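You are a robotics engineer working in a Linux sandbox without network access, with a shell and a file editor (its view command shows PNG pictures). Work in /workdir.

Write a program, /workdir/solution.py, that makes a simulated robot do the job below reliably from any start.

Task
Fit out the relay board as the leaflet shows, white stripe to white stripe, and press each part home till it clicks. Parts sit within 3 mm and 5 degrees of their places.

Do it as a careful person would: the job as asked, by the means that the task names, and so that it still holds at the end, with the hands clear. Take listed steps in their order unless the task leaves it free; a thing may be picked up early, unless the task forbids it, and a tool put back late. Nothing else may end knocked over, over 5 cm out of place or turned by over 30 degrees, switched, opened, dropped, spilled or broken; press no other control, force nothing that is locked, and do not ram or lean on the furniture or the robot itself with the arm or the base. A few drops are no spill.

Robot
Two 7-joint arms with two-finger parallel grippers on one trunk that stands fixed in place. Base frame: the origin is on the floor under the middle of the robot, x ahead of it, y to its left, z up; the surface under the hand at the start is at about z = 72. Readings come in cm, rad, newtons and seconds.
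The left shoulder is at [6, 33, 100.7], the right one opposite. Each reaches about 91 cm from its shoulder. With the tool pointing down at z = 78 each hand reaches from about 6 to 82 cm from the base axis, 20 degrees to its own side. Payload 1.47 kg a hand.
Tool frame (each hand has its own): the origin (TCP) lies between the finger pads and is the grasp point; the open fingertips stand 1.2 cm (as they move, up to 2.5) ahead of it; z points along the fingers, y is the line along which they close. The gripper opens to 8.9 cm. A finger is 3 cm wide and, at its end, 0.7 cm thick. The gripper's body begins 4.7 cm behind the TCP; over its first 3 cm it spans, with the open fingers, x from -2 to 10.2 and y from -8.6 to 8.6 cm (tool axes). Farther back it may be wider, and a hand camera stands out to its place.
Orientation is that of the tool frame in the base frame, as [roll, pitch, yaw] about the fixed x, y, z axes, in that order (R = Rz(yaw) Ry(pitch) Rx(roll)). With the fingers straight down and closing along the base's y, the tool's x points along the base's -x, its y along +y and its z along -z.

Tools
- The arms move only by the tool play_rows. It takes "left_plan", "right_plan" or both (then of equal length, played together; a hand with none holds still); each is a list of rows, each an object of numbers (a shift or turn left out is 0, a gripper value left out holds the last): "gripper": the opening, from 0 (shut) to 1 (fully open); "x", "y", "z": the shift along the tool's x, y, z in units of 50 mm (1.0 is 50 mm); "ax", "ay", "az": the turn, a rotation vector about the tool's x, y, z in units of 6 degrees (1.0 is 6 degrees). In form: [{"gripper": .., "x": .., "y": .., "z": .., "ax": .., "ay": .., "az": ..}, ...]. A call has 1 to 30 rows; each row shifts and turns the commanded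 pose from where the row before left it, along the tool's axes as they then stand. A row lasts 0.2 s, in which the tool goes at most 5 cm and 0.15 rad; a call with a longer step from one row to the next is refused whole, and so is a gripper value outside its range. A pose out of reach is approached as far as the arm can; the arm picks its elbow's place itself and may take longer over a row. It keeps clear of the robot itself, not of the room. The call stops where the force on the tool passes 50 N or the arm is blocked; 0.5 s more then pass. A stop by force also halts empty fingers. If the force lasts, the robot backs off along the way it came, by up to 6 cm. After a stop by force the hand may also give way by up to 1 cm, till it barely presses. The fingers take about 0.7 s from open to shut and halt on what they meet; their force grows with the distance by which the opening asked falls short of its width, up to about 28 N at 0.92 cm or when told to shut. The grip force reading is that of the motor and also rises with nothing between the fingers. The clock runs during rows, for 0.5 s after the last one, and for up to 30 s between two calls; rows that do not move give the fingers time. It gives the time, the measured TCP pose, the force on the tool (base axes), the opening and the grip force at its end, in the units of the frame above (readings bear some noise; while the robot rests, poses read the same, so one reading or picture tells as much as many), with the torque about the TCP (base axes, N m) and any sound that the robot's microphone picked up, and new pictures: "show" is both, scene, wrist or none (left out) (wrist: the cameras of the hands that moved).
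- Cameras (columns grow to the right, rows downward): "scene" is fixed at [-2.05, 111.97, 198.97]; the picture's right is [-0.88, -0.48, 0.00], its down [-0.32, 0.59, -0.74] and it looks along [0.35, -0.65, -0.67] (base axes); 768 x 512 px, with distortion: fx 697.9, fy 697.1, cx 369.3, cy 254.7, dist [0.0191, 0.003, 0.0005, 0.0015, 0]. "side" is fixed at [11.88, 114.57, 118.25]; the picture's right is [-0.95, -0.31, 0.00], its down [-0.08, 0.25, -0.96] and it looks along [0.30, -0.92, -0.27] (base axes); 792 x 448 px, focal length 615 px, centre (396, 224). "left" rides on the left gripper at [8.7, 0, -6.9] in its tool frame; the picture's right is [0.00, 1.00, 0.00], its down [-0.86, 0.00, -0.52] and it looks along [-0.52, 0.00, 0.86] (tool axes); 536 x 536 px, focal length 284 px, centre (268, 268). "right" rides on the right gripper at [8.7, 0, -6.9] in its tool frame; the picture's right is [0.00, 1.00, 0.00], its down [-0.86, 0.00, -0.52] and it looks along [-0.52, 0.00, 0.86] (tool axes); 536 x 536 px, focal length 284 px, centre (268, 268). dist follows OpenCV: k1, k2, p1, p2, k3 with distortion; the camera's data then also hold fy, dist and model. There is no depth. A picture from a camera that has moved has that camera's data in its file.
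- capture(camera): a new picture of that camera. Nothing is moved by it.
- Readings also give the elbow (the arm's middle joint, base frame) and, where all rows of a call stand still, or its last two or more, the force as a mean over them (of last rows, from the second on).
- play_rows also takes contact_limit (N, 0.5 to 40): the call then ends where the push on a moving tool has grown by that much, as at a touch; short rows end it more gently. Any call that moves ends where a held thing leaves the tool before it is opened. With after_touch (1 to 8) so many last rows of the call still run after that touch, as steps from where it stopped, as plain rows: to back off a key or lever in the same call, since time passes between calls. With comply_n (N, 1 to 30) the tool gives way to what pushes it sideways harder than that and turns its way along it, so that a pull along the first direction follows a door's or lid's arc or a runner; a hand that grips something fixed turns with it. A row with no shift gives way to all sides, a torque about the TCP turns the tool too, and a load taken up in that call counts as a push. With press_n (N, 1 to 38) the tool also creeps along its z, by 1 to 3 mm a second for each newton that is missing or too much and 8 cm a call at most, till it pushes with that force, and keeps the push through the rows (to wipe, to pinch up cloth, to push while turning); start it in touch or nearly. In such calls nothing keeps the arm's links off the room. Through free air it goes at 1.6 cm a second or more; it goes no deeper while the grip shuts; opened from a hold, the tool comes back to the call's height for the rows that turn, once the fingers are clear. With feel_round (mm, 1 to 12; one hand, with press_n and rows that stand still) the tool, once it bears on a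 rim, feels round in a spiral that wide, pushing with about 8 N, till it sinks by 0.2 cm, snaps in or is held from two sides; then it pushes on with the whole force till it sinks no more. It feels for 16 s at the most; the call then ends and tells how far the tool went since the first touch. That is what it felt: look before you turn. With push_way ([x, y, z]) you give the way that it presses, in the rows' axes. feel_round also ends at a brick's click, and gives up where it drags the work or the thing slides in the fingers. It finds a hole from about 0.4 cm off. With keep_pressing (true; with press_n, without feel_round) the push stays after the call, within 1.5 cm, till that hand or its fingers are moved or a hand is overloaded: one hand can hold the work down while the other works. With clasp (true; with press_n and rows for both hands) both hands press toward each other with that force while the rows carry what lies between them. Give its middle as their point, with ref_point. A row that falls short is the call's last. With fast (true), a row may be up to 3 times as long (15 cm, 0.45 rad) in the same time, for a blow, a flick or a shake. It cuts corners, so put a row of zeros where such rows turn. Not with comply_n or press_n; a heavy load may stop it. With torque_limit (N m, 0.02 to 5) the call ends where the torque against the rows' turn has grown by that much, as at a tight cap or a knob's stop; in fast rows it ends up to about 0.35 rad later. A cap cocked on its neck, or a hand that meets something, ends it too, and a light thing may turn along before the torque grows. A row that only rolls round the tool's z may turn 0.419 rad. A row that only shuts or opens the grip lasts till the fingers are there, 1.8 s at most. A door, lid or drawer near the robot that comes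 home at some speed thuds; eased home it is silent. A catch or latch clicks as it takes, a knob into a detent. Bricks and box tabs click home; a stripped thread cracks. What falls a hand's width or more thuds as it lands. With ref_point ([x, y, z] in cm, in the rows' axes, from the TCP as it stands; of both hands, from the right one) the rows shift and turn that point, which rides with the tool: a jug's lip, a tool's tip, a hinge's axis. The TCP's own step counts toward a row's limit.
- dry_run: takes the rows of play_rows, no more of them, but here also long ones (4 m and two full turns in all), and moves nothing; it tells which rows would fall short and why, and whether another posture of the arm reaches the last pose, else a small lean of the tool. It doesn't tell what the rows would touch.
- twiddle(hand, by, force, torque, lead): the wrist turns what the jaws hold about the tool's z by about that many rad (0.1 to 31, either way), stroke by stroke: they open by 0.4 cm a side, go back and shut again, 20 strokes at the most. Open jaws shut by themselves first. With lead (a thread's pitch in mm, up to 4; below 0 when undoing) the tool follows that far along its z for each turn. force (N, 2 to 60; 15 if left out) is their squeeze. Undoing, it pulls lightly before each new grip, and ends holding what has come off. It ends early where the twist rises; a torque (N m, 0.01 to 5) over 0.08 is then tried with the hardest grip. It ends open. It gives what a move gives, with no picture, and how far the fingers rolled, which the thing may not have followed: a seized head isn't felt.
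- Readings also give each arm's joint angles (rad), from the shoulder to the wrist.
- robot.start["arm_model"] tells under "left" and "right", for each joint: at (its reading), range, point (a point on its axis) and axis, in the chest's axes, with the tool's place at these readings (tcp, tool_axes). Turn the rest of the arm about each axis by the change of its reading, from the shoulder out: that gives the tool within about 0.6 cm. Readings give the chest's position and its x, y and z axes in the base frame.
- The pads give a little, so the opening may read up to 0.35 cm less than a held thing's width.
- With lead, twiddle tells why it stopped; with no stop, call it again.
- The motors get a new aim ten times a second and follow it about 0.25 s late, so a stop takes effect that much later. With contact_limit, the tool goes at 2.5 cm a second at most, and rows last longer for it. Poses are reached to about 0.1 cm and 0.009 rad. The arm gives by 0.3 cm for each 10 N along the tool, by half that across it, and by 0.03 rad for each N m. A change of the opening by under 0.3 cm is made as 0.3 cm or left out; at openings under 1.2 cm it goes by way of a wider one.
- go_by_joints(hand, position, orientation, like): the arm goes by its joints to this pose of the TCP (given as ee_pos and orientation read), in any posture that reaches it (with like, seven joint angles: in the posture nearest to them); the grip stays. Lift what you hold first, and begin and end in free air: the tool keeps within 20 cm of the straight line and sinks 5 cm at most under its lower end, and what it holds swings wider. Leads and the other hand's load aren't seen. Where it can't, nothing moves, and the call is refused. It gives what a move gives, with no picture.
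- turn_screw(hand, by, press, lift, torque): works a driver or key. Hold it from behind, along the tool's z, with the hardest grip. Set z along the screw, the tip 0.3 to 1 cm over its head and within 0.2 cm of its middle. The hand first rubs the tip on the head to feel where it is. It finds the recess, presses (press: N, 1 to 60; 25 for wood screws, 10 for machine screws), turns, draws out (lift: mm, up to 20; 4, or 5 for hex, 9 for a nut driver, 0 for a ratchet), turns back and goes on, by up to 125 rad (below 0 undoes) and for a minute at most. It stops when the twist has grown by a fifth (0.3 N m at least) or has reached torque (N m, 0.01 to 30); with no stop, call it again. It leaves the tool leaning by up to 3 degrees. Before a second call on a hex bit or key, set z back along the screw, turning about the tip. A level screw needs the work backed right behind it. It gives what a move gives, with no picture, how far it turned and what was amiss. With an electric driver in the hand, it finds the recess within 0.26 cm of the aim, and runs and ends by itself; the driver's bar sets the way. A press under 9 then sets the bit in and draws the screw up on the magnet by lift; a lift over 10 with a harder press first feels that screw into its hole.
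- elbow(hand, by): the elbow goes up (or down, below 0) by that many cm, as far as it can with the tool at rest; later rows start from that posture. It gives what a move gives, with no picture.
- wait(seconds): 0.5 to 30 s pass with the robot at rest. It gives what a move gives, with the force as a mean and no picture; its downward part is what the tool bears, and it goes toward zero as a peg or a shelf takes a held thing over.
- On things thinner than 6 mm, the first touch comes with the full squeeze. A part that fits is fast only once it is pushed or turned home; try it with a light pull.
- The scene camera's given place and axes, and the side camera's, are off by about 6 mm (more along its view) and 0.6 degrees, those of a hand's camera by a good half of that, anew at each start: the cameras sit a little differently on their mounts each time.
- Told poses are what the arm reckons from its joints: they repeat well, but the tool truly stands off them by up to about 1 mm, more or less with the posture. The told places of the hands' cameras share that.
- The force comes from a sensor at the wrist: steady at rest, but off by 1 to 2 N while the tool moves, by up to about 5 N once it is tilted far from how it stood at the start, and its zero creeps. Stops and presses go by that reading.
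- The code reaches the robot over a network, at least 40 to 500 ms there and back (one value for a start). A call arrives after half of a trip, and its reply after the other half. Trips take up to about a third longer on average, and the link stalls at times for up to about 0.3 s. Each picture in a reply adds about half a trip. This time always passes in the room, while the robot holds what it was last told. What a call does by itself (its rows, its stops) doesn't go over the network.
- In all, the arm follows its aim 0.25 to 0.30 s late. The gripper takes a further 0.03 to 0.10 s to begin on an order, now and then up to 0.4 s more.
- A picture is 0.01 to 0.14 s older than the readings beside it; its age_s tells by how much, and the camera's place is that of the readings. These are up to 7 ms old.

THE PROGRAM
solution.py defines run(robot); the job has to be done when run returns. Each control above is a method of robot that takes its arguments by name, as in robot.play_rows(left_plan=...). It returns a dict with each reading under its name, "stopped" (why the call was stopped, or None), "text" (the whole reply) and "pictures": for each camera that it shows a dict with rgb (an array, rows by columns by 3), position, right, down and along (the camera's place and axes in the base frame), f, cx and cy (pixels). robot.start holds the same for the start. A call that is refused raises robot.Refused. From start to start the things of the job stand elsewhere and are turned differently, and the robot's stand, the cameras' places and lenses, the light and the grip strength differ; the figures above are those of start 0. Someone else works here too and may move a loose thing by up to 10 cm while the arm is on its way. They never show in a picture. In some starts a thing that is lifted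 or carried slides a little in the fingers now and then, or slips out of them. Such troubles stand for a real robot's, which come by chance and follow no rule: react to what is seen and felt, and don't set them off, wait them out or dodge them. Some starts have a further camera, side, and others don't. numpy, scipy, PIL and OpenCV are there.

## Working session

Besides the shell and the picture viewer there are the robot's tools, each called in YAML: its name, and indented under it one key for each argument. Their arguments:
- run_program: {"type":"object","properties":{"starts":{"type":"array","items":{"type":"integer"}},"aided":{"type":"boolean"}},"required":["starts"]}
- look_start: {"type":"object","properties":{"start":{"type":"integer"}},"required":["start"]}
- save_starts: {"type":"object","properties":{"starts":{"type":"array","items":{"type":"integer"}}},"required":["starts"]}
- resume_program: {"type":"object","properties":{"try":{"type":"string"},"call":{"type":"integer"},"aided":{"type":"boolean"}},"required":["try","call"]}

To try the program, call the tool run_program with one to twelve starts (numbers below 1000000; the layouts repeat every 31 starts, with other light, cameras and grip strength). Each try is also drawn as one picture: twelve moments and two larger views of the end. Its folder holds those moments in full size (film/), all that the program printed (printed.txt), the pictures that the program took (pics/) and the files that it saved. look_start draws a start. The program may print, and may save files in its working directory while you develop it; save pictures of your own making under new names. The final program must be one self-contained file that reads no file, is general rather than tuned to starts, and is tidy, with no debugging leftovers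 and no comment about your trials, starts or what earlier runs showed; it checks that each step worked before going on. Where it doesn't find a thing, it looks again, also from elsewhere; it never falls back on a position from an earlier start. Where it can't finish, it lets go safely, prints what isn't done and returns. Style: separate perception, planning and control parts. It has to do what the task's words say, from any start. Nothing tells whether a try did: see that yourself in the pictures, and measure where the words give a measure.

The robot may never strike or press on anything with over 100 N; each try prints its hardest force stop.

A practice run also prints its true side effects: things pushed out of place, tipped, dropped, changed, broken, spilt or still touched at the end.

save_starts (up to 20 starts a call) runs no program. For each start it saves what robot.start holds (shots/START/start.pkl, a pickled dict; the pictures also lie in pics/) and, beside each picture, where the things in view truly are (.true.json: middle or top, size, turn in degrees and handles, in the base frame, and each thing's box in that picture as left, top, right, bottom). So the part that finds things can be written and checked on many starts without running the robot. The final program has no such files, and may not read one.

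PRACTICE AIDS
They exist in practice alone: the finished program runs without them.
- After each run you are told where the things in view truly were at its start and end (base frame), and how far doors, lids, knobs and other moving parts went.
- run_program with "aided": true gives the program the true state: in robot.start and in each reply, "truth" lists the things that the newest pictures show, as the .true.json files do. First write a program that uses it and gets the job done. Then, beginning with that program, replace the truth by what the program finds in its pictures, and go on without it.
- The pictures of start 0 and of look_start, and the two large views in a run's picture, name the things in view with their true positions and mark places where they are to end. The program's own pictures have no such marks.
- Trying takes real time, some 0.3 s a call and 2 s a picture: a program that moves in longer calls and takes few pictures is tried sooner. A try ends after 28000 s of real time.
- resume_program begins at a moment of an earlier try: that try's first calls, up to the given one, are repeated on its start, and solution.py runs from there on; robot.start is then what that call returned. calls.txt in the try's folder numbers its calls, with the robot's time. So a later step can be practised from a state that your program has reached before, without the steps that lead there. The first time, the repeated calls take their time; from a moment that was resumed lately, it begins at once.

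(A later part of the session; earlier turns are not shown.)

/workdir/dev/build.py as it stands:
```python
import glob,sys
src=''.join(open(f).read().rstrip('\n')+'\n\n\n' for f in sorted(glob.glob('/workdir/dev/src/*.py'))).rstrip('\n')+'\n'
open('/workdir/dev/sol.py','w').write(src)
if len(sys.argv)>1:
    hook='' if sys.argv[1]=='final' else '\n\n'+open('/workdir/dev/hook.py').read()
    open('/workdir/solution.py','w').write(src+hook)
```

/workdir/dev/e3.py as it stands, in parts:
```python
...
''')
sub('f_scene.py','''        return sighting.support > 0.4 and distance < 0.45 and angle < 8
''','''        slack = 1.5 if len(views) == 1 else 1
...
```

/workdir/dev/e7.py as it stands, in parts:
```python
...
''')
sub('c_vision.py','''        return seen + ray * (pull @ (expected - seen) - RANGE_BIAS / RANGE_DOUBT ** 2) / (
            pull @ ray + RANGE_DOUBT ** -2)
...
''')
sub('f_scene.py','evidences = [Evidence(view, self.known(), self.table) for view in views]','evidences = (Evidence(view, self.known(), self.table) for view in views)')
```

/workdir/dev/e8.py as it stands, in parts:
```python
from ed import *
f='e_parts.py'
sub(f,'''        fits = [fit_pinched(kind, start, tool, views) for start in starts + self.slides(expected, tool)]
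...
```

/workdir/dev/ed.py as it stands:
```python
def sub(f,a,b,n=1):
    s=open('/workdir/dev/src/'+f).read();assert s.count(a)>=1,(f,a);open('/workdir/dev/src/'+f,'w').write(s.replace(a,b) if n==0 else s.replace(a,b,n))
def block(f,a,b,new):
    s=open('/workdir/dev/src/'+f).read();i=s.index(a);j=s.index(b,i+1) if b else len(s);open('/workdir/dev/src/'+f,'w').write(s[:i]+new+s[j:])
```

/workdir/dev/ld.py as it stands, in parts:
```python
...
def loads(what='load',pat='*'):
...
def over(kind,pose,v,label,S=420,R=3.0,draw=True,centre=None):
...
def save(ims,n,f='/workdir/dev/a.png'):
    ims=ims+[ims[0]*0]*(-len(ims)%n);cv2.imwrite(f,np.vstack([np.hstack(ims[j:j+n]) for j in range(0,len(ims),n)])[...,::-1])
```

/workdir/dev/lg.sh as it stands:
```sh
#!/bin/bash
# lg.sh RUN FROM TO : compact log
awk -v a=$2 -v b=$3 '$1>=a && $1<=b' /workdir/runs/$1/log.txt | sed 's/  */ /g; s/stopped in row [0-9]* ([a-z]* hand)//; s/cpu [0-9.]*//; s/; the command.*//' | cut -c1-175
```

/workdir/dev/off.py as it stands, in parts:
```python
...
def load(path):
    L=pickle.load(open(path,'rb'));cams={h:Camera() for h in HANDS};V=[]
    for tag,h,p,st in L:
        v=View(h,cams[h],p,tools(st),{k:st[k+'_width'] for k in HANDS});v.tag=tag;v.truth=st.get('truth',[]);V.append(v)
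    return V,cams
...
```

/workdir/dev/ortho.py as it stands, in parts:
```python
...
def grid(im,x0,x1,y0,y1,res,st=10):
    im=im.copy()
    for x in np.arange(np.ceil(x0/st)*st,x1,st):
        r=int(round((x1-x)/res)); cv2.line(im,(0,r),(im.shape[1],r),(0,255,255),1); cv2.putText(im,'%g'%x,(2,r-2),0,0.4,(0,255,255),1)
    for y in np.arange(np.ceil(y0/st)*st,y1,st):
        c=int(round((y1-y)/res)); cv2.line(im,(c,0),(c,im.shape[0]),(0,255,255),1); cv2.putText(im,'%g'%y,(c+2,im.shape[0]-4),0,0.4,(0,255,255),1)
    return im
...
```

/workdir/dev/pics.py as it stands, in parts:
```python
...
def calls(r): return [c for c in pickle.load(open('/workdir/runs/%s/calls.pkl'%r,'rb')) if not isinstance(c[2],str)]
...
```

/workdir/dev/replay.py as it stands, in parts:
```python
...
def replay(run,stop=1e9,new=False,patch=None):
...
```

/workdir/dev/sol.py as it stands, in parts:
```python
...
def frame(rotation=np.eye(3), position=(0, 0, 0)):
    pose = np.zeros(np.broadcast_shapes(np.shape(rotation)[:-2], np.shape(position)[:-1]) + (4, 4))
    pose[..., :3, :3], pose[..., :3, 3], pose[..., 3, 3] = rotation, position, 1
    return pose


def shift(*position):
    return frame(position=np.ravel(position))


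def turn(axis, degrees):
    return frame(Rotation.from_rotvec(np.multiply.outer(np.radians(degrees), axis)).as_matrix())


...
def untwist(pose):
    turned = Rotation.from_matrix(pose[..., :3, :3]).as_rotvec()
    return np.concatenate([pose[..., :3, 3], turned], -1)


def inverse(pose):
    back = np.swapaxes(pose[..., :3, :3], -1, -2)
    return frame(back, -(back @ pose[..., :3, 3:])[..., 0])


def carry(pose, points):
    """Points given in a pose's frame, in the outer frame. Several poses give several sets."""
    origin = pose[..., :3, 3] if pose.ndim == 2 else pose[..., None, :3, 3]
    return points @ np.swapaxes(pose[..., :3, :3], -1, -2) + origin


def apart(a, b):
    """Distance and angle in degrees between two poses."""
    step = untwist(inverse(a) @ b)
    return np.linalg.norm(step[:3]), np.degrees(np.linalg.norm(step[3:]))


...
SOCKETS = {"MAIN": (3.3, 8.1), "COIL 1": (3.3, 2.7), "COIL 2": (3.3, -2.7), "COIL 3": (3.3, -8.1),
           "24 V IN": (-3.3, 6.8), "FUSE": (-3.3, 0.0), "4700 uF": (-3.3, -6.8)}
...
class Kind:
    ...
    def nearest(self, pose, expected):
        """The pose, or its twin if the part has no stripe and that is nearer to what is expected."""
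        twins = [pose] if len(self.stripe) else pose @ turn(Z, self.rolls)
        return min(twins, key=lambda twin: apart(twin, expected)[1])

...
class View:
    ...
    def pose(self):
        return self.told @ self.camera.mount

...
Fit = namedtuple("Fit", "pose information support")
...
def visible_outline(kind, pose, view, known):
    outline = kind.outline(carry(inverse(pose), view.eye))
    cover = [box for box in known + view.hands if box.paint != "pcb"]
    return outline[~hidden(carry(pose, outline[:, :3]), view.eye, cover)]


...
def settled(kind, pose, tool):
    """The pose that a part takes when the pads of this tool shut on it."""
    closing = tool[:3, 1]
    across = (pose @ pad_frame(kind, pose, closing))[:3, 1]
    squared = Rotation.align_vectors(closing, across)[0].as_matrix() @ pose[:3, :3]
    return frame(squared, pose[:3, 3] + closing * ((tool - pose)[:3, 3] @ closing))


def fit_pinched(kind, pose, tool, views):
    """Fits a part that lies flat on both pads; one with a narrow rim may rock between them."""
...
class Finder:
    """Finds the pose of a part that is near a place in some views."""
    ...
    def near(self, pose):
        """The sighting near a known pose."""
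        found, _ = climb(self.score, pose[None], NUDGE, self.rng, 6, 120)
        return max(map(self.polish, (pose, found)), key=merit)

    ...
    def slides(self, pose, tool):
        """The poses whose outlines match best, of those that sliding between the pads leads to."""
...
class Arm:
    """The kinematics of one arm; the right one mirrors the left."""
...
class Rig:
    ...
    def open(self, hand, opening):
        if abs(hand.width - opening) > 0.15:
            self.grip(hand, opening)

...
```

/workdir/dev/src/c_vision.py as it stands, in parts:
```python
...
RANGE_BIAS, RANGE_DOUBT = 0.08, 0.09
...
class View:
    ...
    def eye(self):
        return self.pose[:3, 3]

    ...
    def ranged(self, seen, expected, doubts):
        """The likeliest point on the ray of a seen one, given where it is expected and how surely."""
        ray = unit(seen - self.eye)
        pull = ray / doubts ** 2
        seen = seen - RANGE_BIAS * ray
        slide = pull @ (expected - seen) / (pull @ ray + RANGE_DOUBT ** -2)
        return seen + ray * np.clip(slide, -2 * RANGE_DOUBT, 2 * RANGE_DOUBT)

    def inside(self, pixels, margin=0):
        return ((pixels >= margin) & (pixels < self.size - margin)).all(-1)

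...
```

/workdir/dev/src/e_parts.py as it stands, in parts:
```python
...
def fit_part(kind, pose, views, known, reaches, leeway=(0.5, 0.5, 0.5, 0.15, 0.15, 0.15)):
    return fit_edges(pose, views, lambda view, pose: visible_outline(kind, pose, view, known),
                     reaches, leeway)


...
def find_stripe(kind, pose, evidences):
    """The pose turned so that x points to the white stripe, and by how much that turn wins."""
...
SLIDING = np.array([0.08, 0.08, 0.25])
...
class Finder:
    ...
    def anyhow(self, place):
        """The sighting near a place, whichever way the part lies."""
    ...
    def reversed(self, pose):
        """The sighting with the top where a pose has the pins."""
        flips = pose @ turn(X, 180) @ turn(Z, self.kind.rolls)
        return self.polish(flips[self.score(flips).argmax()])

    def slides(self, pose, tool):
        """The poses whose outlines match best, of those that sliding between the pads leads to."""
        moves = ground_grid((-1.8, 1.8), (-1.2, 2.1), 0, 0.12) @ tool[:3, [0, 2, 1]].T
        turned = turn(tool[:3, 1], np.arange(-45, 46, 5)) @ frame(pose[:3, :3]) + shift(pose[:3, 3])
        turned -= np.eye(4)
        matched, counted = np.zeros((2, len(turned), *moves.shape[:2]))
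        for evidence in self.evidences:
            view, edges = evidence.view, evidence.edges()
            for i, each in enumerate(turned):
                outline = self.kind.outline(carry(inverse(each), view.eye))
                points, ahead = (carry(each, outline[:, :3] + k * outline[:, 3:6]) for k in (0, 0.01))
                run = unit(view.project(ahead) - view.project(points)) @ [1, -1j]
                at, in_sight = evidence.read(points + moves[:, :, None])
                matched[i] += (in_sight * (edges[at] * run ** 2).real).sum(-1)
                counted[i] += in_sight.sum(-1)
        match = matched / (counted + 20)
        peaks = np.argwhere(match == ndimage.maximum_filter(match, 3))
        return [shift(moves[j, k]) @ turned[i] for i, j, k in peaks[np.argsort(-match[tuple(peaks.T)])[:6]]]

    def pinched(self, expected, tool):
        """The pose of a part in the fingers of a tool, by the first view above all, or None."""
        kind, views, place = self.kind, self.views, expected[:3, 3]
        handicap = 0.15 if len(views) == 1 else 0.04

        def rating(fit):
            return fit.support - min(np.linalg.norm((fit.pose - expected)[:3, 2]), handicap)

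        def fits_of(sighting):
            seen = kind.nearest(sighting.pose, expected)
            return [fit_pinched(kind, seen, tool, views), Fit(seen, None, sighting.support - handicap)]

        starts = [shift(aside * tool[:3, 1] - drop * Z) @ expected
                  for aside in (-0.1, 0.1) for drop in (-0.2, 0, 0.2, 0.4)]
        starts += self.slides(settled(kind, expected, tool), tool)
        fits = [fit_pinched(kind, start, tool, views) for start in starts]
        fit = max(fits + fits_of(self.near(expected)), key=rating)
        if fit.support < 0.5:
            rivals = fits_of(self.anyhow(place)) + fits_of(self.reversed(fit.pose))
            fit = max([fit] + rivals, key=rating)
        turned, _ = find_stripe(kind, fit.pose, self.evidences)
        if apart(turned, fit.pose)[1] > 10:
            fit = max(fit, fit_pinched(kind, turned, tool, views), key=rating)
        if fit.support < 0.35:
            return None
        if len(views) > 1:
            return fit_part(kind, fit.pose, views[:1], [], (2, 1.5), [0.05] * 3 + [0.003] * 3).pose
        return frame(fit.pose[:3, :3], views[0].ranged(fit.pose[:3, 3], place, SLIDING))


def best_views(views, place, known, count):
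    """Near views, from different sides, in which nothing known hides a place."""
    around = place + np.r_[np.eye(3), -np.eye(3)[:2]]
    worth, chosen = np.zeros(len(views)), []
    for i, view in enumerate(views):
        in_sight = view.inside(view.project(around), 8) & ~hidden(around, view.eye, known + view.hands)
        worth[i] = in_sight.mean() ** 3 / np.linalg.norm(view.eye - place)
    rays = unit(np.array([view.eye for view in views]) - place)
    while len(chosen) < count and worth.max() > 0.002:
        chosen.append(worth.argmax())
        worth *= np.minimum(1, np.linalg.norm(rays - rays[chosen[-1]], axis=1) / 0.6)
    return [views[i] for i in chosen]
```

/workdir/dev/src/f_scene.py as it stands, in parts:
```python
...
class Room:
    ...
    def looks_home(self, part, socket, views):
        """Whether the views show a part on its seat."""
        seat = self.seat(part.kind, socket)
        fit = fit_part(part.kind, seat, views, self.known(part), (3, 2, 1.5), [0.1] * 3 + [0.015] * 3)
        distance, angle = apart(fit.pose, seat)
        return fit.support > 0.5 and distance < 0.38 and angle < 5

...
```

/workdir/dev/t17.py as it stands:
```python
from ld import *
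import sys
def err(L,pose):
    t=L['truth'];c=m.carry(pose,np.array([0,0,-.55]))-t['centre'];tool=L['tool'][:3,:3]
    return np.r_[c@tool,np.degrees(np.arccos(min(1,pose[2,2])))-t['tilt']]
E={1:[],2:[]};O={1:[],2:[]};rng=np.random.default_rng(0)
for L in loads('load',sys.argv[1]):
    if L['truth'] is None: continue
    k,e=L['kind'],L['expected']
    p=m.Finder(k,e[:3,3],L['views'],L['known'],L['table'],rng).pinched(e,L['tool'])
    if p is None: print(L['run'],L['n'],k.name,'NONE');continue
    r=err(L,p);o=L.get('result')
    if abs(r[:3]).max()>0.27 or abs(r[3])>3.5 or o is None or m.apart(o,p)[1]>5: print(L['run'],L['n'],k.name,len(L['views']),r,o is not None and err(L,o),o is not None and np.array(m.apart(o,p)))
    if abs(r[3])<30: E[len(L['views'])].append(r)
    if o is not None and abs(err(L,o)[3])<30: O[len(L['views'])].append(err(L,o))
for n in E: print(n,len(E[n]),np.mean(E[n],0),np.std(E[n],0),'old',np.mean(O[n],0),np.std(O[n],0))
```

```bash
cd /workdir/dev; cat > t19.py <<'EOF'
from ld import *
import sys,pickle
def err(L,pose):
    t=L['truth'];c=m.carry(pose,np.array([0,0,-.55]))-t['centre'];tool=L['tool'][:3,:3]
    return np.r_[c@tool,np.degrees(np.arccos(min(1,pose[2,2])))-t['tilt']]
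rng=np.random.default_rng(0);out=[]
for L in loads('load',sys.argv[1]):
    if L['truth'] is None: continue
    k,e,tool,views=L['kind'],L['expected'],L['tool'],L['views']
    F=m.Finder(k,e[:3,3],views,L['known'],L['table'],rng)
    A=[m.shift(a*tool[:3,1]-d*m.Z)@e for a in(-.1,.1) for d in(-.2,0,.2,.4,.6)]
    B=F.slides(m.settled(k,e,tool),tool)
    fits=[('A',m.fit_pinched(k,s,tool,views)) for s in A]+[('B',m.fit_pinched(k,s,tool,views)) for s in B]
    n=F.near(e);s=k.nearest(n.pose,e);fits+=[('N',m.fit_pinched(k,s,tool,views)),('F',m.Fit(s,None,n.support))]
    rows=[]
    for w,f in fits:
        cnt=sum(len(m.visible_outline(k,f.pose,v,[])) for v in views)
        fill=F.areas(f.pose[None])[:,0]/(4*k.half[1]*k.top)
        rows.append(dict(w=w,pose=f.pose,sup=f.support,cnt=cnt,fill=fill.mean(),err=err(L,f.pose)))
    out.append(dict(run=L['run'],n=L['n'],kind=k.name,nv=len(views),e=e,tool=tool,eye=views[0].eye,truth=L['truth'],rows=rows))
pickle.dump(out,open(sys.argv[2],'wb'))
EOF
export OPENBLAS_NUM_THREADS=1; (python t19.py '0[12][06789]*' f1.pkl & python t19.py '02[12]*' f2.pkl; wait); cat > t20.py <<'EOF'
import pickle,numpy as np,sol as m
np.set_printoptions(precision=2,suppress=True,linewidth=200)
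D=pickle.load(open('f1.pkl','rb'))+pickle.load(open('f2.pkl','rb'))
for c in D:
    a=max([r for r in c['rows'] if r['w']=='A'],key=lambda r:r['sup']);b=max([r for r in c['rows'] if r['w']=='B'],key=lambda r:r['sup'])
    d,ang=m.apart(a['pose'],b['pose'])
    if (d>.35 or ang>6) and b['sup']>a['sup']-.02 or a['sup']<.48:
        print(c['run'],c['n'],c['kind'][:4],c['nv'],*['| %.2f n%d f%.2f %s'%(r['sup'],r['cnt'],r['fill'],r['err']) for r in(a,b)])
EOF
python t20.py
```

```text
016_start2 238 fuse 1 | 0.62 n68 f0.13 [ 0.12  0.16  0.02 -0.57] | 0.74 n43 f-0.00 [ 0.74  0.07 -0.86 29.47]
017_start1 328 fuse 1 | 0.58 n67 f0.19 [ 0.06 -0.03 -0.01 -1.29] | 0.84 n33 f-0.16 [-0.91  0.06 -0.96 34.71]
017_start3 246 fuse 1 | 0.64 n119 f0.96 [ 0.01 -0.1   0.07  1.91] | 0.77 n67 f0.48 [ 0.68 -0.06 -0.53 36.98]
017_start6 225 fuse 1 | 0.72 n86 f0.30 [-0.14  0.11 -0.01  1.87] | 0.75 n33 f-0.07 [-1.28 -0.01 -0.66 35.46]
017_start6 258 capa 1 | 0.52 n159 f-0.04 [-0.   -0.14 -0.04 -1.67] | 0.53 n167 f-0.01 [-0.31 -0.08  0.33  2.97]
019_start11 60 red  1 | 0.72 n120 f0.14 [-0.04 -0.15  0.   -0.57] | 0.74 n116 f-0.14 [ 0.27 -0.12  0.53 42.37]
019_start11 109 blue 2 | 0.59 n354 f0.55 [-0.1  -0.02  0.1   0.47] | 0.60 n346 f0.64 [-0.51  0.03  0.37 -0.45]
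019_start11 198 blue 2 | 0.51 n342 f0.40 [-0.13  0.07  0.22 -2.61] | 0.59 n354 f0.46 [ 0.15  0.02 -0.06  0.13]
019_start8 76 red  2 | 0.21 n302 f-0.03 [  0.53  -0.1   -1.57 -52.82] | 0.43 n372 f0.84 [ 0.03  0.04 -0.13 -4.48]
019_start9 51 red  2 | 0.56 n305 f0.21 [-0.    0.08  0.14 -2.3 ] | 0.55 n351 f0.17 [ 0.26  0.06 -0.14  4.66]
020_start14 132 blue 2 | 0.31 n335 f-0.24 [  0.36   0.07  -0.87 -31.23] | 0.65 n354 f0.33 [-0.36 -0.    0.39 -1.54]
020_start14 137 blue 2 | 0.36 n314 f0.18 [ 0.85  0.43 -0.4   3.54] | 0.65 n320 f0.30 [ 0.06 -0.05  0.08  6.  ]
020_start16 268 capa 2 | 0.47 n300 f0.01 [   1.05   -0.03    0.04 -100.3 ] | 0.46 n298 f0.01 [   1.05   -0.05    0.04 -100.3 ]
020_start18 250 fuse 1 | 0.70 n53 f0.18 [-0.25  0.06  0.43  0.47] | 0.79 n65 f-0.08 [-2.08  0.14  0.69 33.62]
020_start4 277 capa 1 | 0.57 n158 f0.14 [-0.11 -0.07  0.08  0.11] | 0.77 n160 f0.07 [-0.09 -0.06  0.06  0.09]
021_start23 226 fuse 1 | 0.69 n68 f0.40 [-0.05 -0.11  0.03 -0.81] | 0.93 n23 f0.07 [-1.4  -0.07 -0.62 39.58]
021_start24 227 fuse 1 | 0.56 n85 f0.14 [ 0.06  0.02 -0.01 -1.13] | 0.55 n79 f0.11 [ 0.31  0.01 -0.26  7.38]
021_start25 333 capa 2 | 0.41 n284 f0.25 [-0.02  0.14 -0.1  -5.48] | 0.50 n297 f0.20 [-0.16  0.05  0.08  1.3 ]
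021_start27 264 fuse 1 | 0.56 n65 f0.30 [ 0.04 -0.03  0.06 -1.18] | 0.72 n27 f-0.20 [-2.2   0.05 -0.46 43.13]
021_start28 142 blue 1 | 0.67 n134 f0.41 [-0.14 -0.    0.14 -4.65] | 0.82 n138 f0.44 [-0.12 -0.    0.13  1.51]
021_start29 244 fuse 1 | 0.62 n88 f0.19 [ 0.06 -0.01  0.1   0.94] | 0.61 n76 f0.14 [ 0.92 -0.07 -0.62  2.96]
021_start30 249 fuse 1 | 0.67 n81 f0.23 [-0.38 -0.04  0.43 -0.47] | 0.69 n56 f0.21 [ 0.43  0.07 -0.45  5.  ]
022_start31 261 fuse 1 | 0.65 n86 f0.13 [ 0.1  -0.05 -0.1  -1.07] | 0.81 n33 f-0.18 [-0.85  0.03 -1.03 34.47]
022_start31 286 capa 2 | 0.46 n295 f0.09 [ 0.08 -0.09  0.01 -4.38] | 0.57 n315 f0.03 [-0.09 -0.    0.05 -0.73]
022_start33 225 fuse 1 | 0.57 n66 f0.22 [-0.11  0.07  0.08 -0.09] | 0.80 n33 f-0.05 [-1.31 -0.06 -0.48 34.27]
022_start40 250 fuse 1 | 0.74 n52 f0.39 [-0.22 -0.03  0.05 -1.69] | 0.76 n91 f0.38 [-0.14 -0.01  0.47  7.46]
022_start43 181 blue 2 | 0.40 n336 f-0.56 [ 0.14  0.06 -1.13 -1.65] | 0.68 n345 f-0.08 [-0.04  0.01  0.03  0.96]
022_start43 190 blue 1 | 0.33 n121 f-0.09 [-1.32 -0.02  0.71 -0.85] | 0.66 n119 f0.35 [-0.36 -0.04  0.34  3.11]
022_start44 62 red  1 | 0.69 n121 f0.53 [ 0.13  0.17 -0.11  2.4 ] | 0.87 n138 f0.49 [-0.25  0.11  0.21  0.84]
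022_start44 154 blue 2 | 0.61 n340 f0.45 [-0.1  -0.1   0.08 -0.37] | 0.59 n324 f0.42 [ 0.52 -0.02 -0.34  1.8 ]
022_start44 264 capa 2 | 0.43 n295 f0.16 [-0.04 -0.14 -0.05  2.87] | 0.61 n299 f0.14 [ 0.03 -0.06 -0.11 -0.38]
022_start46 281 fuse 1 | 0.71 n126 f1.14 [ 0.05  0.12  0.17 -0.82] | 0.77 n54 f0.33 [ 1.03  0.15 -0.91 40.41]
022_start46 371 capa 1 | 0.56 n161 f0.08 [0.05 0.11 0.03 0.44] | 0.77 n162 f0.08 [0.07 0.11 0.01 0.22]
022_start51 84 blue 2 | 0.43 n337 f0.22 [-0.12  0.01  0.15 -1.27] | 0.42 n349 f0.24 [-0.16 -0.03  0.15 -3.48]
```

```bash
cd /workdir/dev; cat > e9.py <<'EOF'
from ed import *
f='e_parts.py'
block(f,'    def pinched(self','def best_views','''    def pinched(self, expected, tool):
        """The pose of a part in the fingers of a tool, by the first view above all, or None."""
        kind, views, place = self.kind, self.views, expected[:3, 3]
        # The fewer the views, the more it counts that a pose is as expected.
        habit = 1.0 if len(views) == 1 else 0.25

        def rating(fit):
            tilt, distance = np.linalg.norm((fit.pose - expected)[:3, 2:], axis=0)
            return fit.support - habit * (min(tilt, 0.15) + 0.25 * max(distance - 0.3, 0))

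        def fits_of(sighting):
            seen = kind.nearest(sighting.pose, expected)
            askew = Fit(seen, None, sighting.support - 0.15 * habit)
            return [fit_pinched(kind, seen, tool, views), askew]

        starts = [shift(aside * tool[:3, 1] - drop * Z) @ expected
                  for aside in (-0.1, 0.1) for drop in (-0.2, 0, 0.2, 0.4, 0.6)]
        starts += self.slides(settled(kind, expected, tool), tool, 20 if len(views) == 1 else 50)
        fits = [fit_pinched(kind, start, tool, views) for start in starts]
        fit = max(fits + fits_of(self.near(expected)), key=rating)
        if fit.support < 0.5:
            rivals = fits_of(self.anyhow(place)) + fits_of(self.reversed(fit.pose))
            fit = max([fit] + rivals, key=rating)
        turned, _ = find_stripe(kind, fit.pose, self.evidences)
        if apart(turned, fit.pose)[1] > 10:
            fit = max(fit, fit_pinched(kind, turned, tool, views), key=rating)
        if fit.support < 0.35:
            return None
        if len(views) > 1:
            return fit_part(kind, fit.pose, views[:1], [], (2, 1.5), [0.05] * 3 + [0.003] * 3).pose
        return frame(fit.pose[:3, :3], views[0].ranged(fit.pose[:3, 3], place, SLIDING))


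''')
sub(f,'def slides(self, pose, tool):','def slides(self, pose, tool, swing):')
sub(f,'''        turned = turn(tool[:3, 1], np.arange(-45, 46, 5)) @ frame(pose[:3, :3]) + shift(pose[:3, 3])
        turned -= np.eye(4)
''','''        turned = turn(tool[:3, 1], np.arange(-swing, swing + 1, 5)) @ pose
        turned[:, :3, 3] = pose[:3, 3]
''')
block('c_vision.py','        pull = ray / doubts','    def inside','''        pull, seen = ray / doubts ** 2, seen - RANGE_BIAS * ray
        if np.linalg.norm(np.cross(expected - seen, ray)) > 0.5:
            return seen
        return seen + ray * (pull @ (expected - seen)) / (pull @ ray + RANGE_DOUBT ** -2)

''')
EOF
python e9.py; python build.py; export OPENBLAS_NUM_THREADS=1; time (python t17.py '0[12][06789]*' > g1.txt & python t17.py '02[12]*' > g2.txt; wait); cat g1.txt g2.txt
```

```text
016_start2 238 fuse 1 [ 0.14  0.16  0.   -0.57] [ 0.14  0.07 -0.05  3.52] [0.1  6.48]
019_start11 51 red relay 2 [-0.3  -0.06  0.17 -0.98] [-0.31 -0.07  0.15 -0.52] [0.01 0.46]
019_start13 162 blue relay 1 [ 0.16 -0.09 -0.03 -1.  ] [ 0.25 -0.09 -0.12  8.01] [0.08 9.02]
020_start14 132 blue relay 2 [-0.35 -0.    0.42 -1.6 ] [ 1.07  0.59 -0.29  6.22] [1.7  7.82]
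020_start14 137 blue relay 2 [ 0.06 -0.07  0.08  5.98] [0.28 0.03 0.06 1.34] [0.22 4.64]
020_start16 268 capacitor 2 [ 0.06 -0.02 -0.01  0.91] False False
020_start18 91 blue relay 2 [-0.27  0.04  0.11 -0.66] [-0.32  0.04  0.16 -1.16] [0.06 0.5 ]
020_start18 273 capacitor 2 [-0.02  0.04  0.    0.06] False False
1 112 [0.02 0.01 0.01 0.42] [0.07 0.08 0.07 0.83] old [ 0.04  0.01 -0.01  0.69] [0.08 0.08 0.09 1.21]
2 121 [-0.04 -0.    0.03  0.14] [0.09 0.05 0.07 0.91] old [-0.03 -0.01  0.03  0.14] [0.14 0.08 0.07 0.97]
021_start25 305 fuse 1 [-0.01  0.01 -0.07  2.93] [-0.13  0.04  0.05  0.09] [0.14 5.53]
021_start25 333 capacitor 2 [-0.16  0.04  0.09  1.13] [-0.03  0.16 -0.11 -5.47] [ 0.31 31.43]
022_start31 286 capacitor 2 [-0.1   0.05  0.06 -0.68] [-1.09  0.01  0.13 77.12] [  0.12 179.89]
022_start38 167 blue relay 2 [-0.3   0.03  0.16 -0.15] [-0.25  0.03  0.14 -0.46] [0.05 0.32]
022_start43 190 blue relay 1 [-0.31 -0.04  0.28  3.11] False False
1 120 [0.02 0.01 0.01 0.36] [0.09 0.07 0.07 0.97] old [0.02 0.01 0.   0.33] [0.09 0.07 0.07 0.84]
2 124 [-0.03 -0.    0.03  0.31] [0.09 0.05 0.07 0.79] old [-0.03 -0.    0.01  0.27] [0.09 0.06 0.13 0.91]
real	3m3.709s
user	5m43.199s
sys	0m13.072s
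```

```bash
cd /workdir/dev; cat > t21.py <<'EOF'
from ld import *
ims=[];rng=np.random.default_rng(0)
for L in loads('load','021_start25'):
    if L['n']==333:
        k,e=L['kind'],L['expected'];p=m.Finder(k,e[:3,3],L['views'],L['known'],L['table'],rng).pinched(e,L['tool'])
        for v in L['views']: ims+=[over(k,L['result'],v,'old',S=300),over(k,p,v,'new',S=300)]
S=[]
for L in loads('home'):
    k=L['kind'];seat=L['board']@m.shift(*m.SOCKETS[L['socket']],k.top)
    f=m.fit_part(k,seat,L['views'],L['known'],(3,2,1.5),[.1]*3+[.015]*3);d,a=m.apart(f.pose,seat);S.append((f.support,d,a))
    if f.support<.6 or d>.28 or a>3.5:
        print(L['run'],L['n'],k.name,np.array(S[-1]),(f.pose-seat)[:3,3],'seat err',m.carry(seat,np.array([0,0,-.55]))-L['truth']['centre'])
        if f.support<.5 or d>.38 or a>5: ims+=[over(k,seat,L['views'][0],'seat',S=300),over(k,f.pose,L['views'][0],'fit',S=300)]
print(len(S));save(ims,4)
EOF
python t21.py
```

```text
020_start14 153 blue relay [0.74 0.31 0.94] [ 0.23 -0.11  0.18] seat err [-0.05  0.05 -0.15]
021_start25 192 blue relay [0.5  0.06 0.58] [-0.01  0.05 -0.03] seat err [-0.08 -0.03 -0.08]
022_start38 300 capacitor [0.26 0.07 0.39] [-0.    0.05 -0.05] seat err [-0.04 -0.08 -0.  ]
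022_start40 147 blue relay [0.56 0.11 0.68] [-0.   -0.07  0.08] seat err [-0.01  0.07 -0.06]
022_start44 280 capacitor [0.31 0.11 0.88] [ 0.   -0.11 -0.02] seat err [ 0.01 -0.04 -0.04]
186
```

View /workdir/dev/a.png

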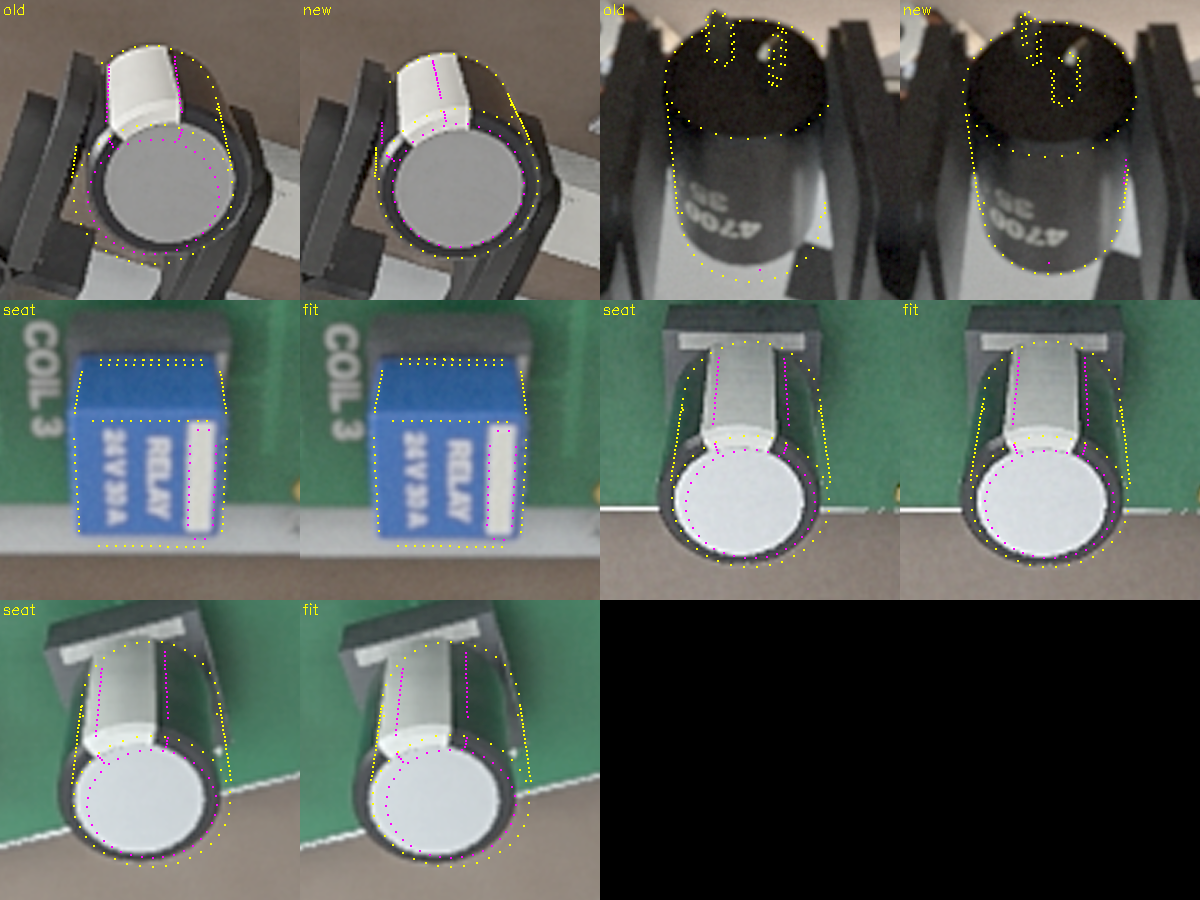

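```bash
cd /workdir/dev; cat > t22.py <<'EOF'
from ld import *
rng=np.random.default_rng(0)
fs=m.find_stripe;fp=m.fit_pinched
for L in loads('load','021_start25'):
    if L['n']==333:
        k,e=L['kind'],L['expected']
        def roll(p): return np.degrees(m.untwist(m.inverse(L['result'])@p)[3:])
        def g(kind,pose,ev):
            r=fs(kind,pose,ev);print('stripe',roll(pose),roll(r[0]),r[1]);return r
        def h(kind,pose,tool,views):
            r=fp(kind,pose,tool,views);print('  fit',roll(pose),roll(r.pose),'%.2f'%r.support);return r
        m.find_stripe=g;m.fit_pinched=h
        print('expected',roll(e))
        p=m.Finder(k,e[:3,3],L['views'],L['known'],L['table'],rng).pinched(e,L['tool'])
EOF
python t22.py | tail -42; ./lg.sh 021_start25 326 345 | grep -v "^[0-9]* [0-9.]* [<>]"
```

```text
expected [-0.29 -0.66 -6.99]
  fit [-0.29 -0.66 -6.99] [ 0.25  0.67 -1.74] 0.24
  fit [-0.29 -0.66 -6.99] [-0.25 -0.65 -5.32] 0.22
  fit [-0.29 -0.66 -6.99] [ 0.1   0.18 -6.96] 0.25
  fit [-0.29 -0.66 -6.99] [-0.69 -1.6  -6.93] 0.28
  fit [-0.29 -0.66 -6.99] [-0.15 -0.26 -4.66] 0.31
  fit [-0.29 -0.66 -6.99] [-0.63 -1.39 -8.92] 0.18
  fit [-0.29 -0.66 -6.99] [-0.12 -0.4  -4.88] 0.24
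  fit [-0.29 -0.66 -6.99] [ 0.04  0.2  -2.82] 0.31
  fit [-0.29 -0.66 -6.99] [ 0.27  0.8  -1.1 ] 0.38
  fit [-0.29 -0.66 -6.99] [-0.02  0.   -0.01] 0.41
  fit [ 3.72  8.51 -6.98] [ 2.52  6.3  -7.94] 0.50
  fit [ 5.73 13.09 -6.96] [ 5.87 13.73 -7.13] 0.35
  fit [-0.29 -0.66 -6.99] [ 0.25  0.47 -7.55] 0.39
  fit [-0.29 -0.66 -6.99] [ 0.22  0.55 -6.85] 0.33
  fit [13.74 31.43 -6.78] [13.67 32.03 -7.76] 0.37
  fit [13.74 31.43 -6.78] [13.23 31.68 -8.62] 0.35
stripe [-1.64  1.3   0.11] [-1.64  1.3   0.11] 0.2610539563057466
stripe [-1.67  0.97  0.03] [-1.67  0.97  0.03] 0.27825785583755913
stripe [ 3.25 -9.62  8.26] [ 3.25 -9.62  8.26] 0.40823321700463777
stripe [ 2.44 -9.14  8.89] [ 2.76 -9.04  4.9 ] 0.3738913803337823
  fit [ 2.08 -7.86  8.61] [-2.3  -3.86  8.83] 0.31
stripe [ 48.12 -41.69  12.77] [ 48.12 -41.69  12.77] 0.03198591570833781
stripe [ 48.78 -43.55  15.09] [ 48.78 -43.55  15.09] 0.09483229823214298
stripe [ 75.33 -80.31  -7.95] [ -80.49 -107.47   90.45] 0.23888882912185772
stripe [ -77.77 -108.17   88.04] [ -77.77 -108.17   88.04] 0.31223389675474633
stripe [98.71 98.32 29.58] [155.95   7.86  60.97] 0.2475760419066125
stripe [155.37   4.16  63.75] [153.96   9.51  62.61] 0.2217505920673774
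stripe [-102.85   46.25  -10.57] [ 33.2  131.06  85.87] 0.16824719317299175
stripe [ 33.58 131.11  84.7 ] [ 33.58 131.11  84.7 ] 0.1397353861408498
  fit [ 48.82 -43.32  15.02] [ -7.34 -11.4   11.11] 0.20
stripe [-122.77 -122.99    2.99] [157.09 -86.9  -10.19] 0.3034482850118252
stripe [157.53 -86.66  -8.08] [ 143.37 -107.32   -7.96] 0.30967554157104576
  fit [ 133.24 -119.16   -7.87] [ 129.44 -122.84   -7.93] 0.47
stripe [ 2.52  6.3  -7.94] [ 4.58  5.12 32.01] 0.7717399979841191
  fit [ 4.58  5.12 32.01] [ 4.41  4.99 30.7 ] 0.54
326 796.7 . play r [45.51 0.07 74.74] F [-0. 0. 0.] w 2.99 
327 798.3 . play r [45.49 0.03 76.24] F [-0. 0. -0.] w 2.99 {'contact_limit': 12} 
328 799.6 . play r [45.49 0.03 81.81] F [-0. 0. -0.] w 2.97 
329 802.5 . go_b r [45.01 -2.1 81.93] F [ 1. 0. -0.] w 2.97 dq 0.04 
330 804.2 . play l [35.96 33. 98.01] F [0. 0. 0.] w 8.88 
331 806.7 . go_b l [44.99 6.2 88.21] F [-1. 1. 0.] w 8.88 dq 0.02 
333 806.7 near capacitor 2v [44.98 0.36 82.03] sup 0.24 merit 0.32 False err [-0. 0.07 0.65] dyaw -65 tilt 45.6 (true 51)
333 806.7 anyhow capacitor 2v [44.88 -0.58 82.72] sup 0.29 merit 0.39 False err [-0.22 -0.62 2.24] dyaw -29 tilt 161.8 (true 51)
333 806.7 load moved [ 0.56 -0.04 -0.2 ] [0.29 0.66 6.99] err [-0.16 -0.06 0.09] dyaw -63 tilt 45.5 (true 51)
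334 810.6 . play l [44.99 6.23 88.22] F [-1. 1. 0.] w 4.23 
335 814.0 . play l [44.82 2.24 83.44] F [-1. 2. 0.] w 4.23 {'contact_limit': 6} 
336 815.6 . play l [44.96 2.4 83.42] F [2. 2. 0.] w 2.97 
337 816.9 . play r [45.04 -2.1 81.88] F [1. 0. 0.] w 4.05 
338 818.4 . play r [44.98 -6.36 86.17] F [1. 0. 0.] w 4.05 
339 821.7 . play r [44.93 -6.39 92.12] F [0. 0. 0.] w 4.05 {'contact_limit': 10} 
340 824.2 . go_b r [ 36.01 -33.04 97.98] F [-0. 0. -0.] w 4.05 dq 0.02 
341 827.4 . go_b l [57.87 -8.83 85.5 ] F [-0. 0. -0.] w 2.97 dq 0.02 
342 829.9 . play l [57.85 -8.83 81.27] F [-0. 0. -0.] w 2.97 {'contact_limit': 6} 
343 829.9 near capacitor 1v [57.81 -8.87 78.31] sup 0.84 merit 1.36 True err [-0.12 -0.05 -0.14] dyaw -91 tilt 4.5 (true 5)
343 829.9 load moved [ 0.05 -0.04 -0.02] [ 2.61 3.74 11.8 ] err [-0.1 -0.05 -0.11] dyaw -91 tilt 4.5 (true 5)
343 829.9 seat [57.86 -8.86 76.6 ] moved [ 0.04 -0.05 -0.02] toolz 79.51
344 832.3 . play l [57.68 -8.69 81.13] F [ 0. 0. -0.] w 2.97 
345 834.4 . play l [57.73 -8.65 80.42] F [0. 0. 0.] w 2.97 {'contact_limit': 3.5} : the force on the tool changed by as much as was asked; the c 
```

```bash
cd /workdir/dev; cat > e10.py <<'EOF'
from ed import *
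f='e_parts.py'
sub(f,'''        turned, _ = find_stripe(kind, fit.pose, self.evidences)
        if apart(turned, fit.pose)[1] > 10:
            fit = max(fit, fit_pinched(kind, turned, tool, views), key=rating)
''','''        starts = [find_stripe(kind, fit.pose, self.evidences)[0]]
        if kind.round:
            starts += list(fit.pose @ turn(Z, np.array([-18, -12, -6, 6, 12, 18])))
        fit = max([fit] + [fit_pinched(kind, start, tool, views) for start in starts], key=rating)
''')
sub('f_scene.py','(3, 2, 1.5), [0.1] * 3 + [0.015] * 3)','(6, 4, 2, 1.5), [0.1] * 3 + [0.015] * 3)')
sub('f_scene.py','distance < 0.38','distance < 0.4')
EOF
python e10.py; python build.py; python t22.py | tail -8; sed -i 's/(3,2,1.5)/(6,4,2,1.5)/; s/d>.38/d>.4/' t21.py; python t21.py; export OPENBLAS_NUM_THREADS=1; time (python t17.py '0[12][06789]*' > g1.txt & python t17.py '02[12]*' > g2.txt; wait); cat g1.txt g2.txt
```

```text
stripe [ 2.52  6.3  -7.94] [ 4.58  5.12 32.01] 0.7717399979841191
  fit [ 4.58  5.12 32.01] [ 4.41  4.99 30.7 ] 0.54
  fit [  1.52   6.66 -25.92] [  1.51   6.46 -26.85] 0.51
  fit [  1.86   6.55 -19.93] [  1.96   6.24 -19.69] 0.51
  fit [  2.19   6.43 -13.93] [  2.33   6.3  -14.1 ] 0.50
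  fit [ 2.84  6.15 -1.95] [ 3.01  5.9  -1.58] 0.52
  fit [3.16 5.99 4.04] [ 3.52  5.49 10.6 ] 0.63
  fit [ 3.48  5.83 10.04] [ 3.5   5.48 11.13] 0.64
019_start8 198 blue relay [0.55 0.19 1.08] [-0.02  0.11  0.15] seat err [-0.05 -0.06 -0.08]
020_start14 153 blue relay [0.74 0.32 0.83] [ 0.24 -0.11  0.19] seat err [-0.05  0.05 -0.15]
020_start4 132 blue relay [0.59 0.26 1.74] [-0.19  0.13  0.11] seat err [ 0.16 -0.1  -0.19]
021_start25 146 blue relay [0.65 0.32 2.12] [-0.1   0.27  0.14] seat err [-0.07 -0.03 -0.08]
021_start25 192 blue relay [0.46 0.12 0.38] [-0.05  0.09  0.06] seat err [-0.08 -0.03 -0.08]
021_start25 239 terminal block [0.52 0.15 0.54] [-0.1   0.11 -0.03] seat err [-0.06 -0.02 -0.08]
186
016_start2 238 fuse 1 [ 0.14  0.16 -0.   -0.56] [ 0.14  0.07 -0.05  3.52] [0.1 6.5]
019_start11 51 red relay 2 [-0.31 -0.07  0.16 -0.68] [-0.31 -0.07  0.15 -0.52] [0.01 0.15]
019_start13 162 blue relay 1 [ 0.16 -0.09 -0.03 -1.  ] [ 0.25 -0.09 -0.12  8.01] [0.08 9.02]
020_start14 132 blue relay 2 [-0.35 -0.    0.42 -1.6 ] [ 1.07  0.59 -0.29  6.22] [1.7  7.82]
020_start14 137 blue relay 2 [ 0.07 -0.06  0.07  5.95] [0.28 0.03 0.06 1.34] [0.21 4.62]
020_start16 268 capacitor 2 [ 0.06 -0.02 -0.02  0.69] False False
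020_start18 91 blue relay 2 [-0.27  0.04  0.11 -0.66] [-0.32  0.04  0.16 -1.16] [0.06 0.5 ]
020_start18 273 capacitor 2 [-0.01  0.04  0.    0.11] False False
1 112 [0.02 0.01 0.01 0.42] [0.07 0.08 0.07 0.83] old [ 0.04  0.01 -0.01  0.69] [0.08 0.08 0.09 1.21]
2 121 [-0.04 -0.01  0.03  0.14] [0.09 0.05 0.07 0.93] old [-0.03 -0.01  0.03  0.14] [0.14 0.08 0.07 0.97]
021_start25 305 fuse 1 [-0.01  0.01 -0.07  2.93] [-0.13  0.04  0.05  0.09] [0.14 5.53]
021_start25 333 capacitor 2 [-0.12  0.03  0.07  1.04] [-0.03  0.16 -0.11 -5.47] [ 0.29 12.92]
022_start31 286 capacitor 2 [-0.13  0.03  0.03 -0.62] [-1.09  0.01  0.13 77.12] [  0.14 179.81]
022_start38 167 blue relay 2 [-0.3   0.03  0.16 -0.15] [-0.25  0.03  0.14 -0.46] [0.05 0.32]
022_start43 190 blue relay 1 [-0.31 -0.04  0.28  3.06] False False
1 120 [0.02 0.01 0.01 0.35] [0.09 0.07 0.07 0.97] old [0.02 0.01 0.   0.33] [0.09 0.07 0.07 0.84]
2 124 [-0.04 -0.    0.03  0.31] [0.09 0.05 0.07 0.8 ] old [-0.03 -0.    0.01  0.27] [0.09 0.06 0.13 0.91]
real	3m6.174s
user	5m47.736s
sys	0m13.593s
```

```bash
cd /workdir/dev; awk 'length>100{print FILENAME":"FNR": "length}' src/*.py | wc -l; python -m pyflakes sol.py 2>&1 | head -3; cat > t23.py <<'EOF'
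import pickle,glob,numpy as np,sol as m,cv2
np.set_printoptions(precision=1,suppress=True)
from replay import replay
rows=[]
for d in sorted(glob.glob('../runs/02[0-2]*/calls.pkl')):
    C=pickle.load(open(d,'rb'));st=C[0][2];arms={h:m.Arm(1 if h=='left' else -1,st['chest position']) for h in m.HANDS};last=st
    for i,(n,k,r) in enumerate(C[1:]):
        if isinstance(r,str) or n=='capture': continue
        if n=='go_by_joints':
            h=k['hand']
            if last[h+'_gripper_force']>8 and .5<last[h+'_width']<4.5:
                p=arms[h].tool(np.linspace(last[h+'_joint angles'],r[h+'_joint angles'],40))[:,:3,3]
                rows.append((p[:,0].min(),p[:,2].max(),p[:,1].min(),p[:,1].max(),r['t']-last['t']))
        last=r
R=np.array(rows);print(len(R));print(np.percentile(R,[0,1,5,25,50,75,95,99,100],axis=0))
mm,fr=replay('022_start48',37);room=fr['fit']['self'].room
b=room.bare>0.5*room.seen;x=room.grid[:,0,0];y=room.grid[0,:,1]
print([(y[j],x[b[:,j]].min() if b[:,j].any() else None) for j in range(0,len(y),20)],room.wall)
EOF
python t23.py
```

```text
58
python3.13: No module named pyflakes
409
[[ 33.9  78.2 -45.  -20.    0.8]
 [ 35.7  78.5 -38.6 -14.3   1. ]
 [ 40.2  81.7 -28.8  -5.2   1.5]
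 [ 44.5  82.2 -10.8  -1.3   2.7]
 [ 45.   84.4  -4.3   2.    3.2]
 [ 45.   85.5  -0.3   5.    4.5]
 [ 57.5 104.8   2.7  19.4   5.9]
 [ 64.5 119.1   5.   30.7   6.4]
 [ 67.7 120.1  17.   34.2   6.8]]
[(np.float64(-75.0), None), (np.float64(-65.0), None), (np.float64(-55.0), None), (np.float64(-45.0), np.float64(20.0)), (np.float64(-35.0), np.float64(20.0)), (np.float64(-25.0), np.float64(20.0)), (np.float64(-15.0), np.float64(20.0)), (np.float64(-5.0), np.float64(20.0)), (np.float64(5.0), np.float64(20.0)), (np.float64(15.0), np.float64(20.0)), (np.float64(25.0), np.float64(20.0)), (np.float64(35.0), np.float64(20.0)), (np.float64(45.0), np.float64(20.0))] -50.0
```

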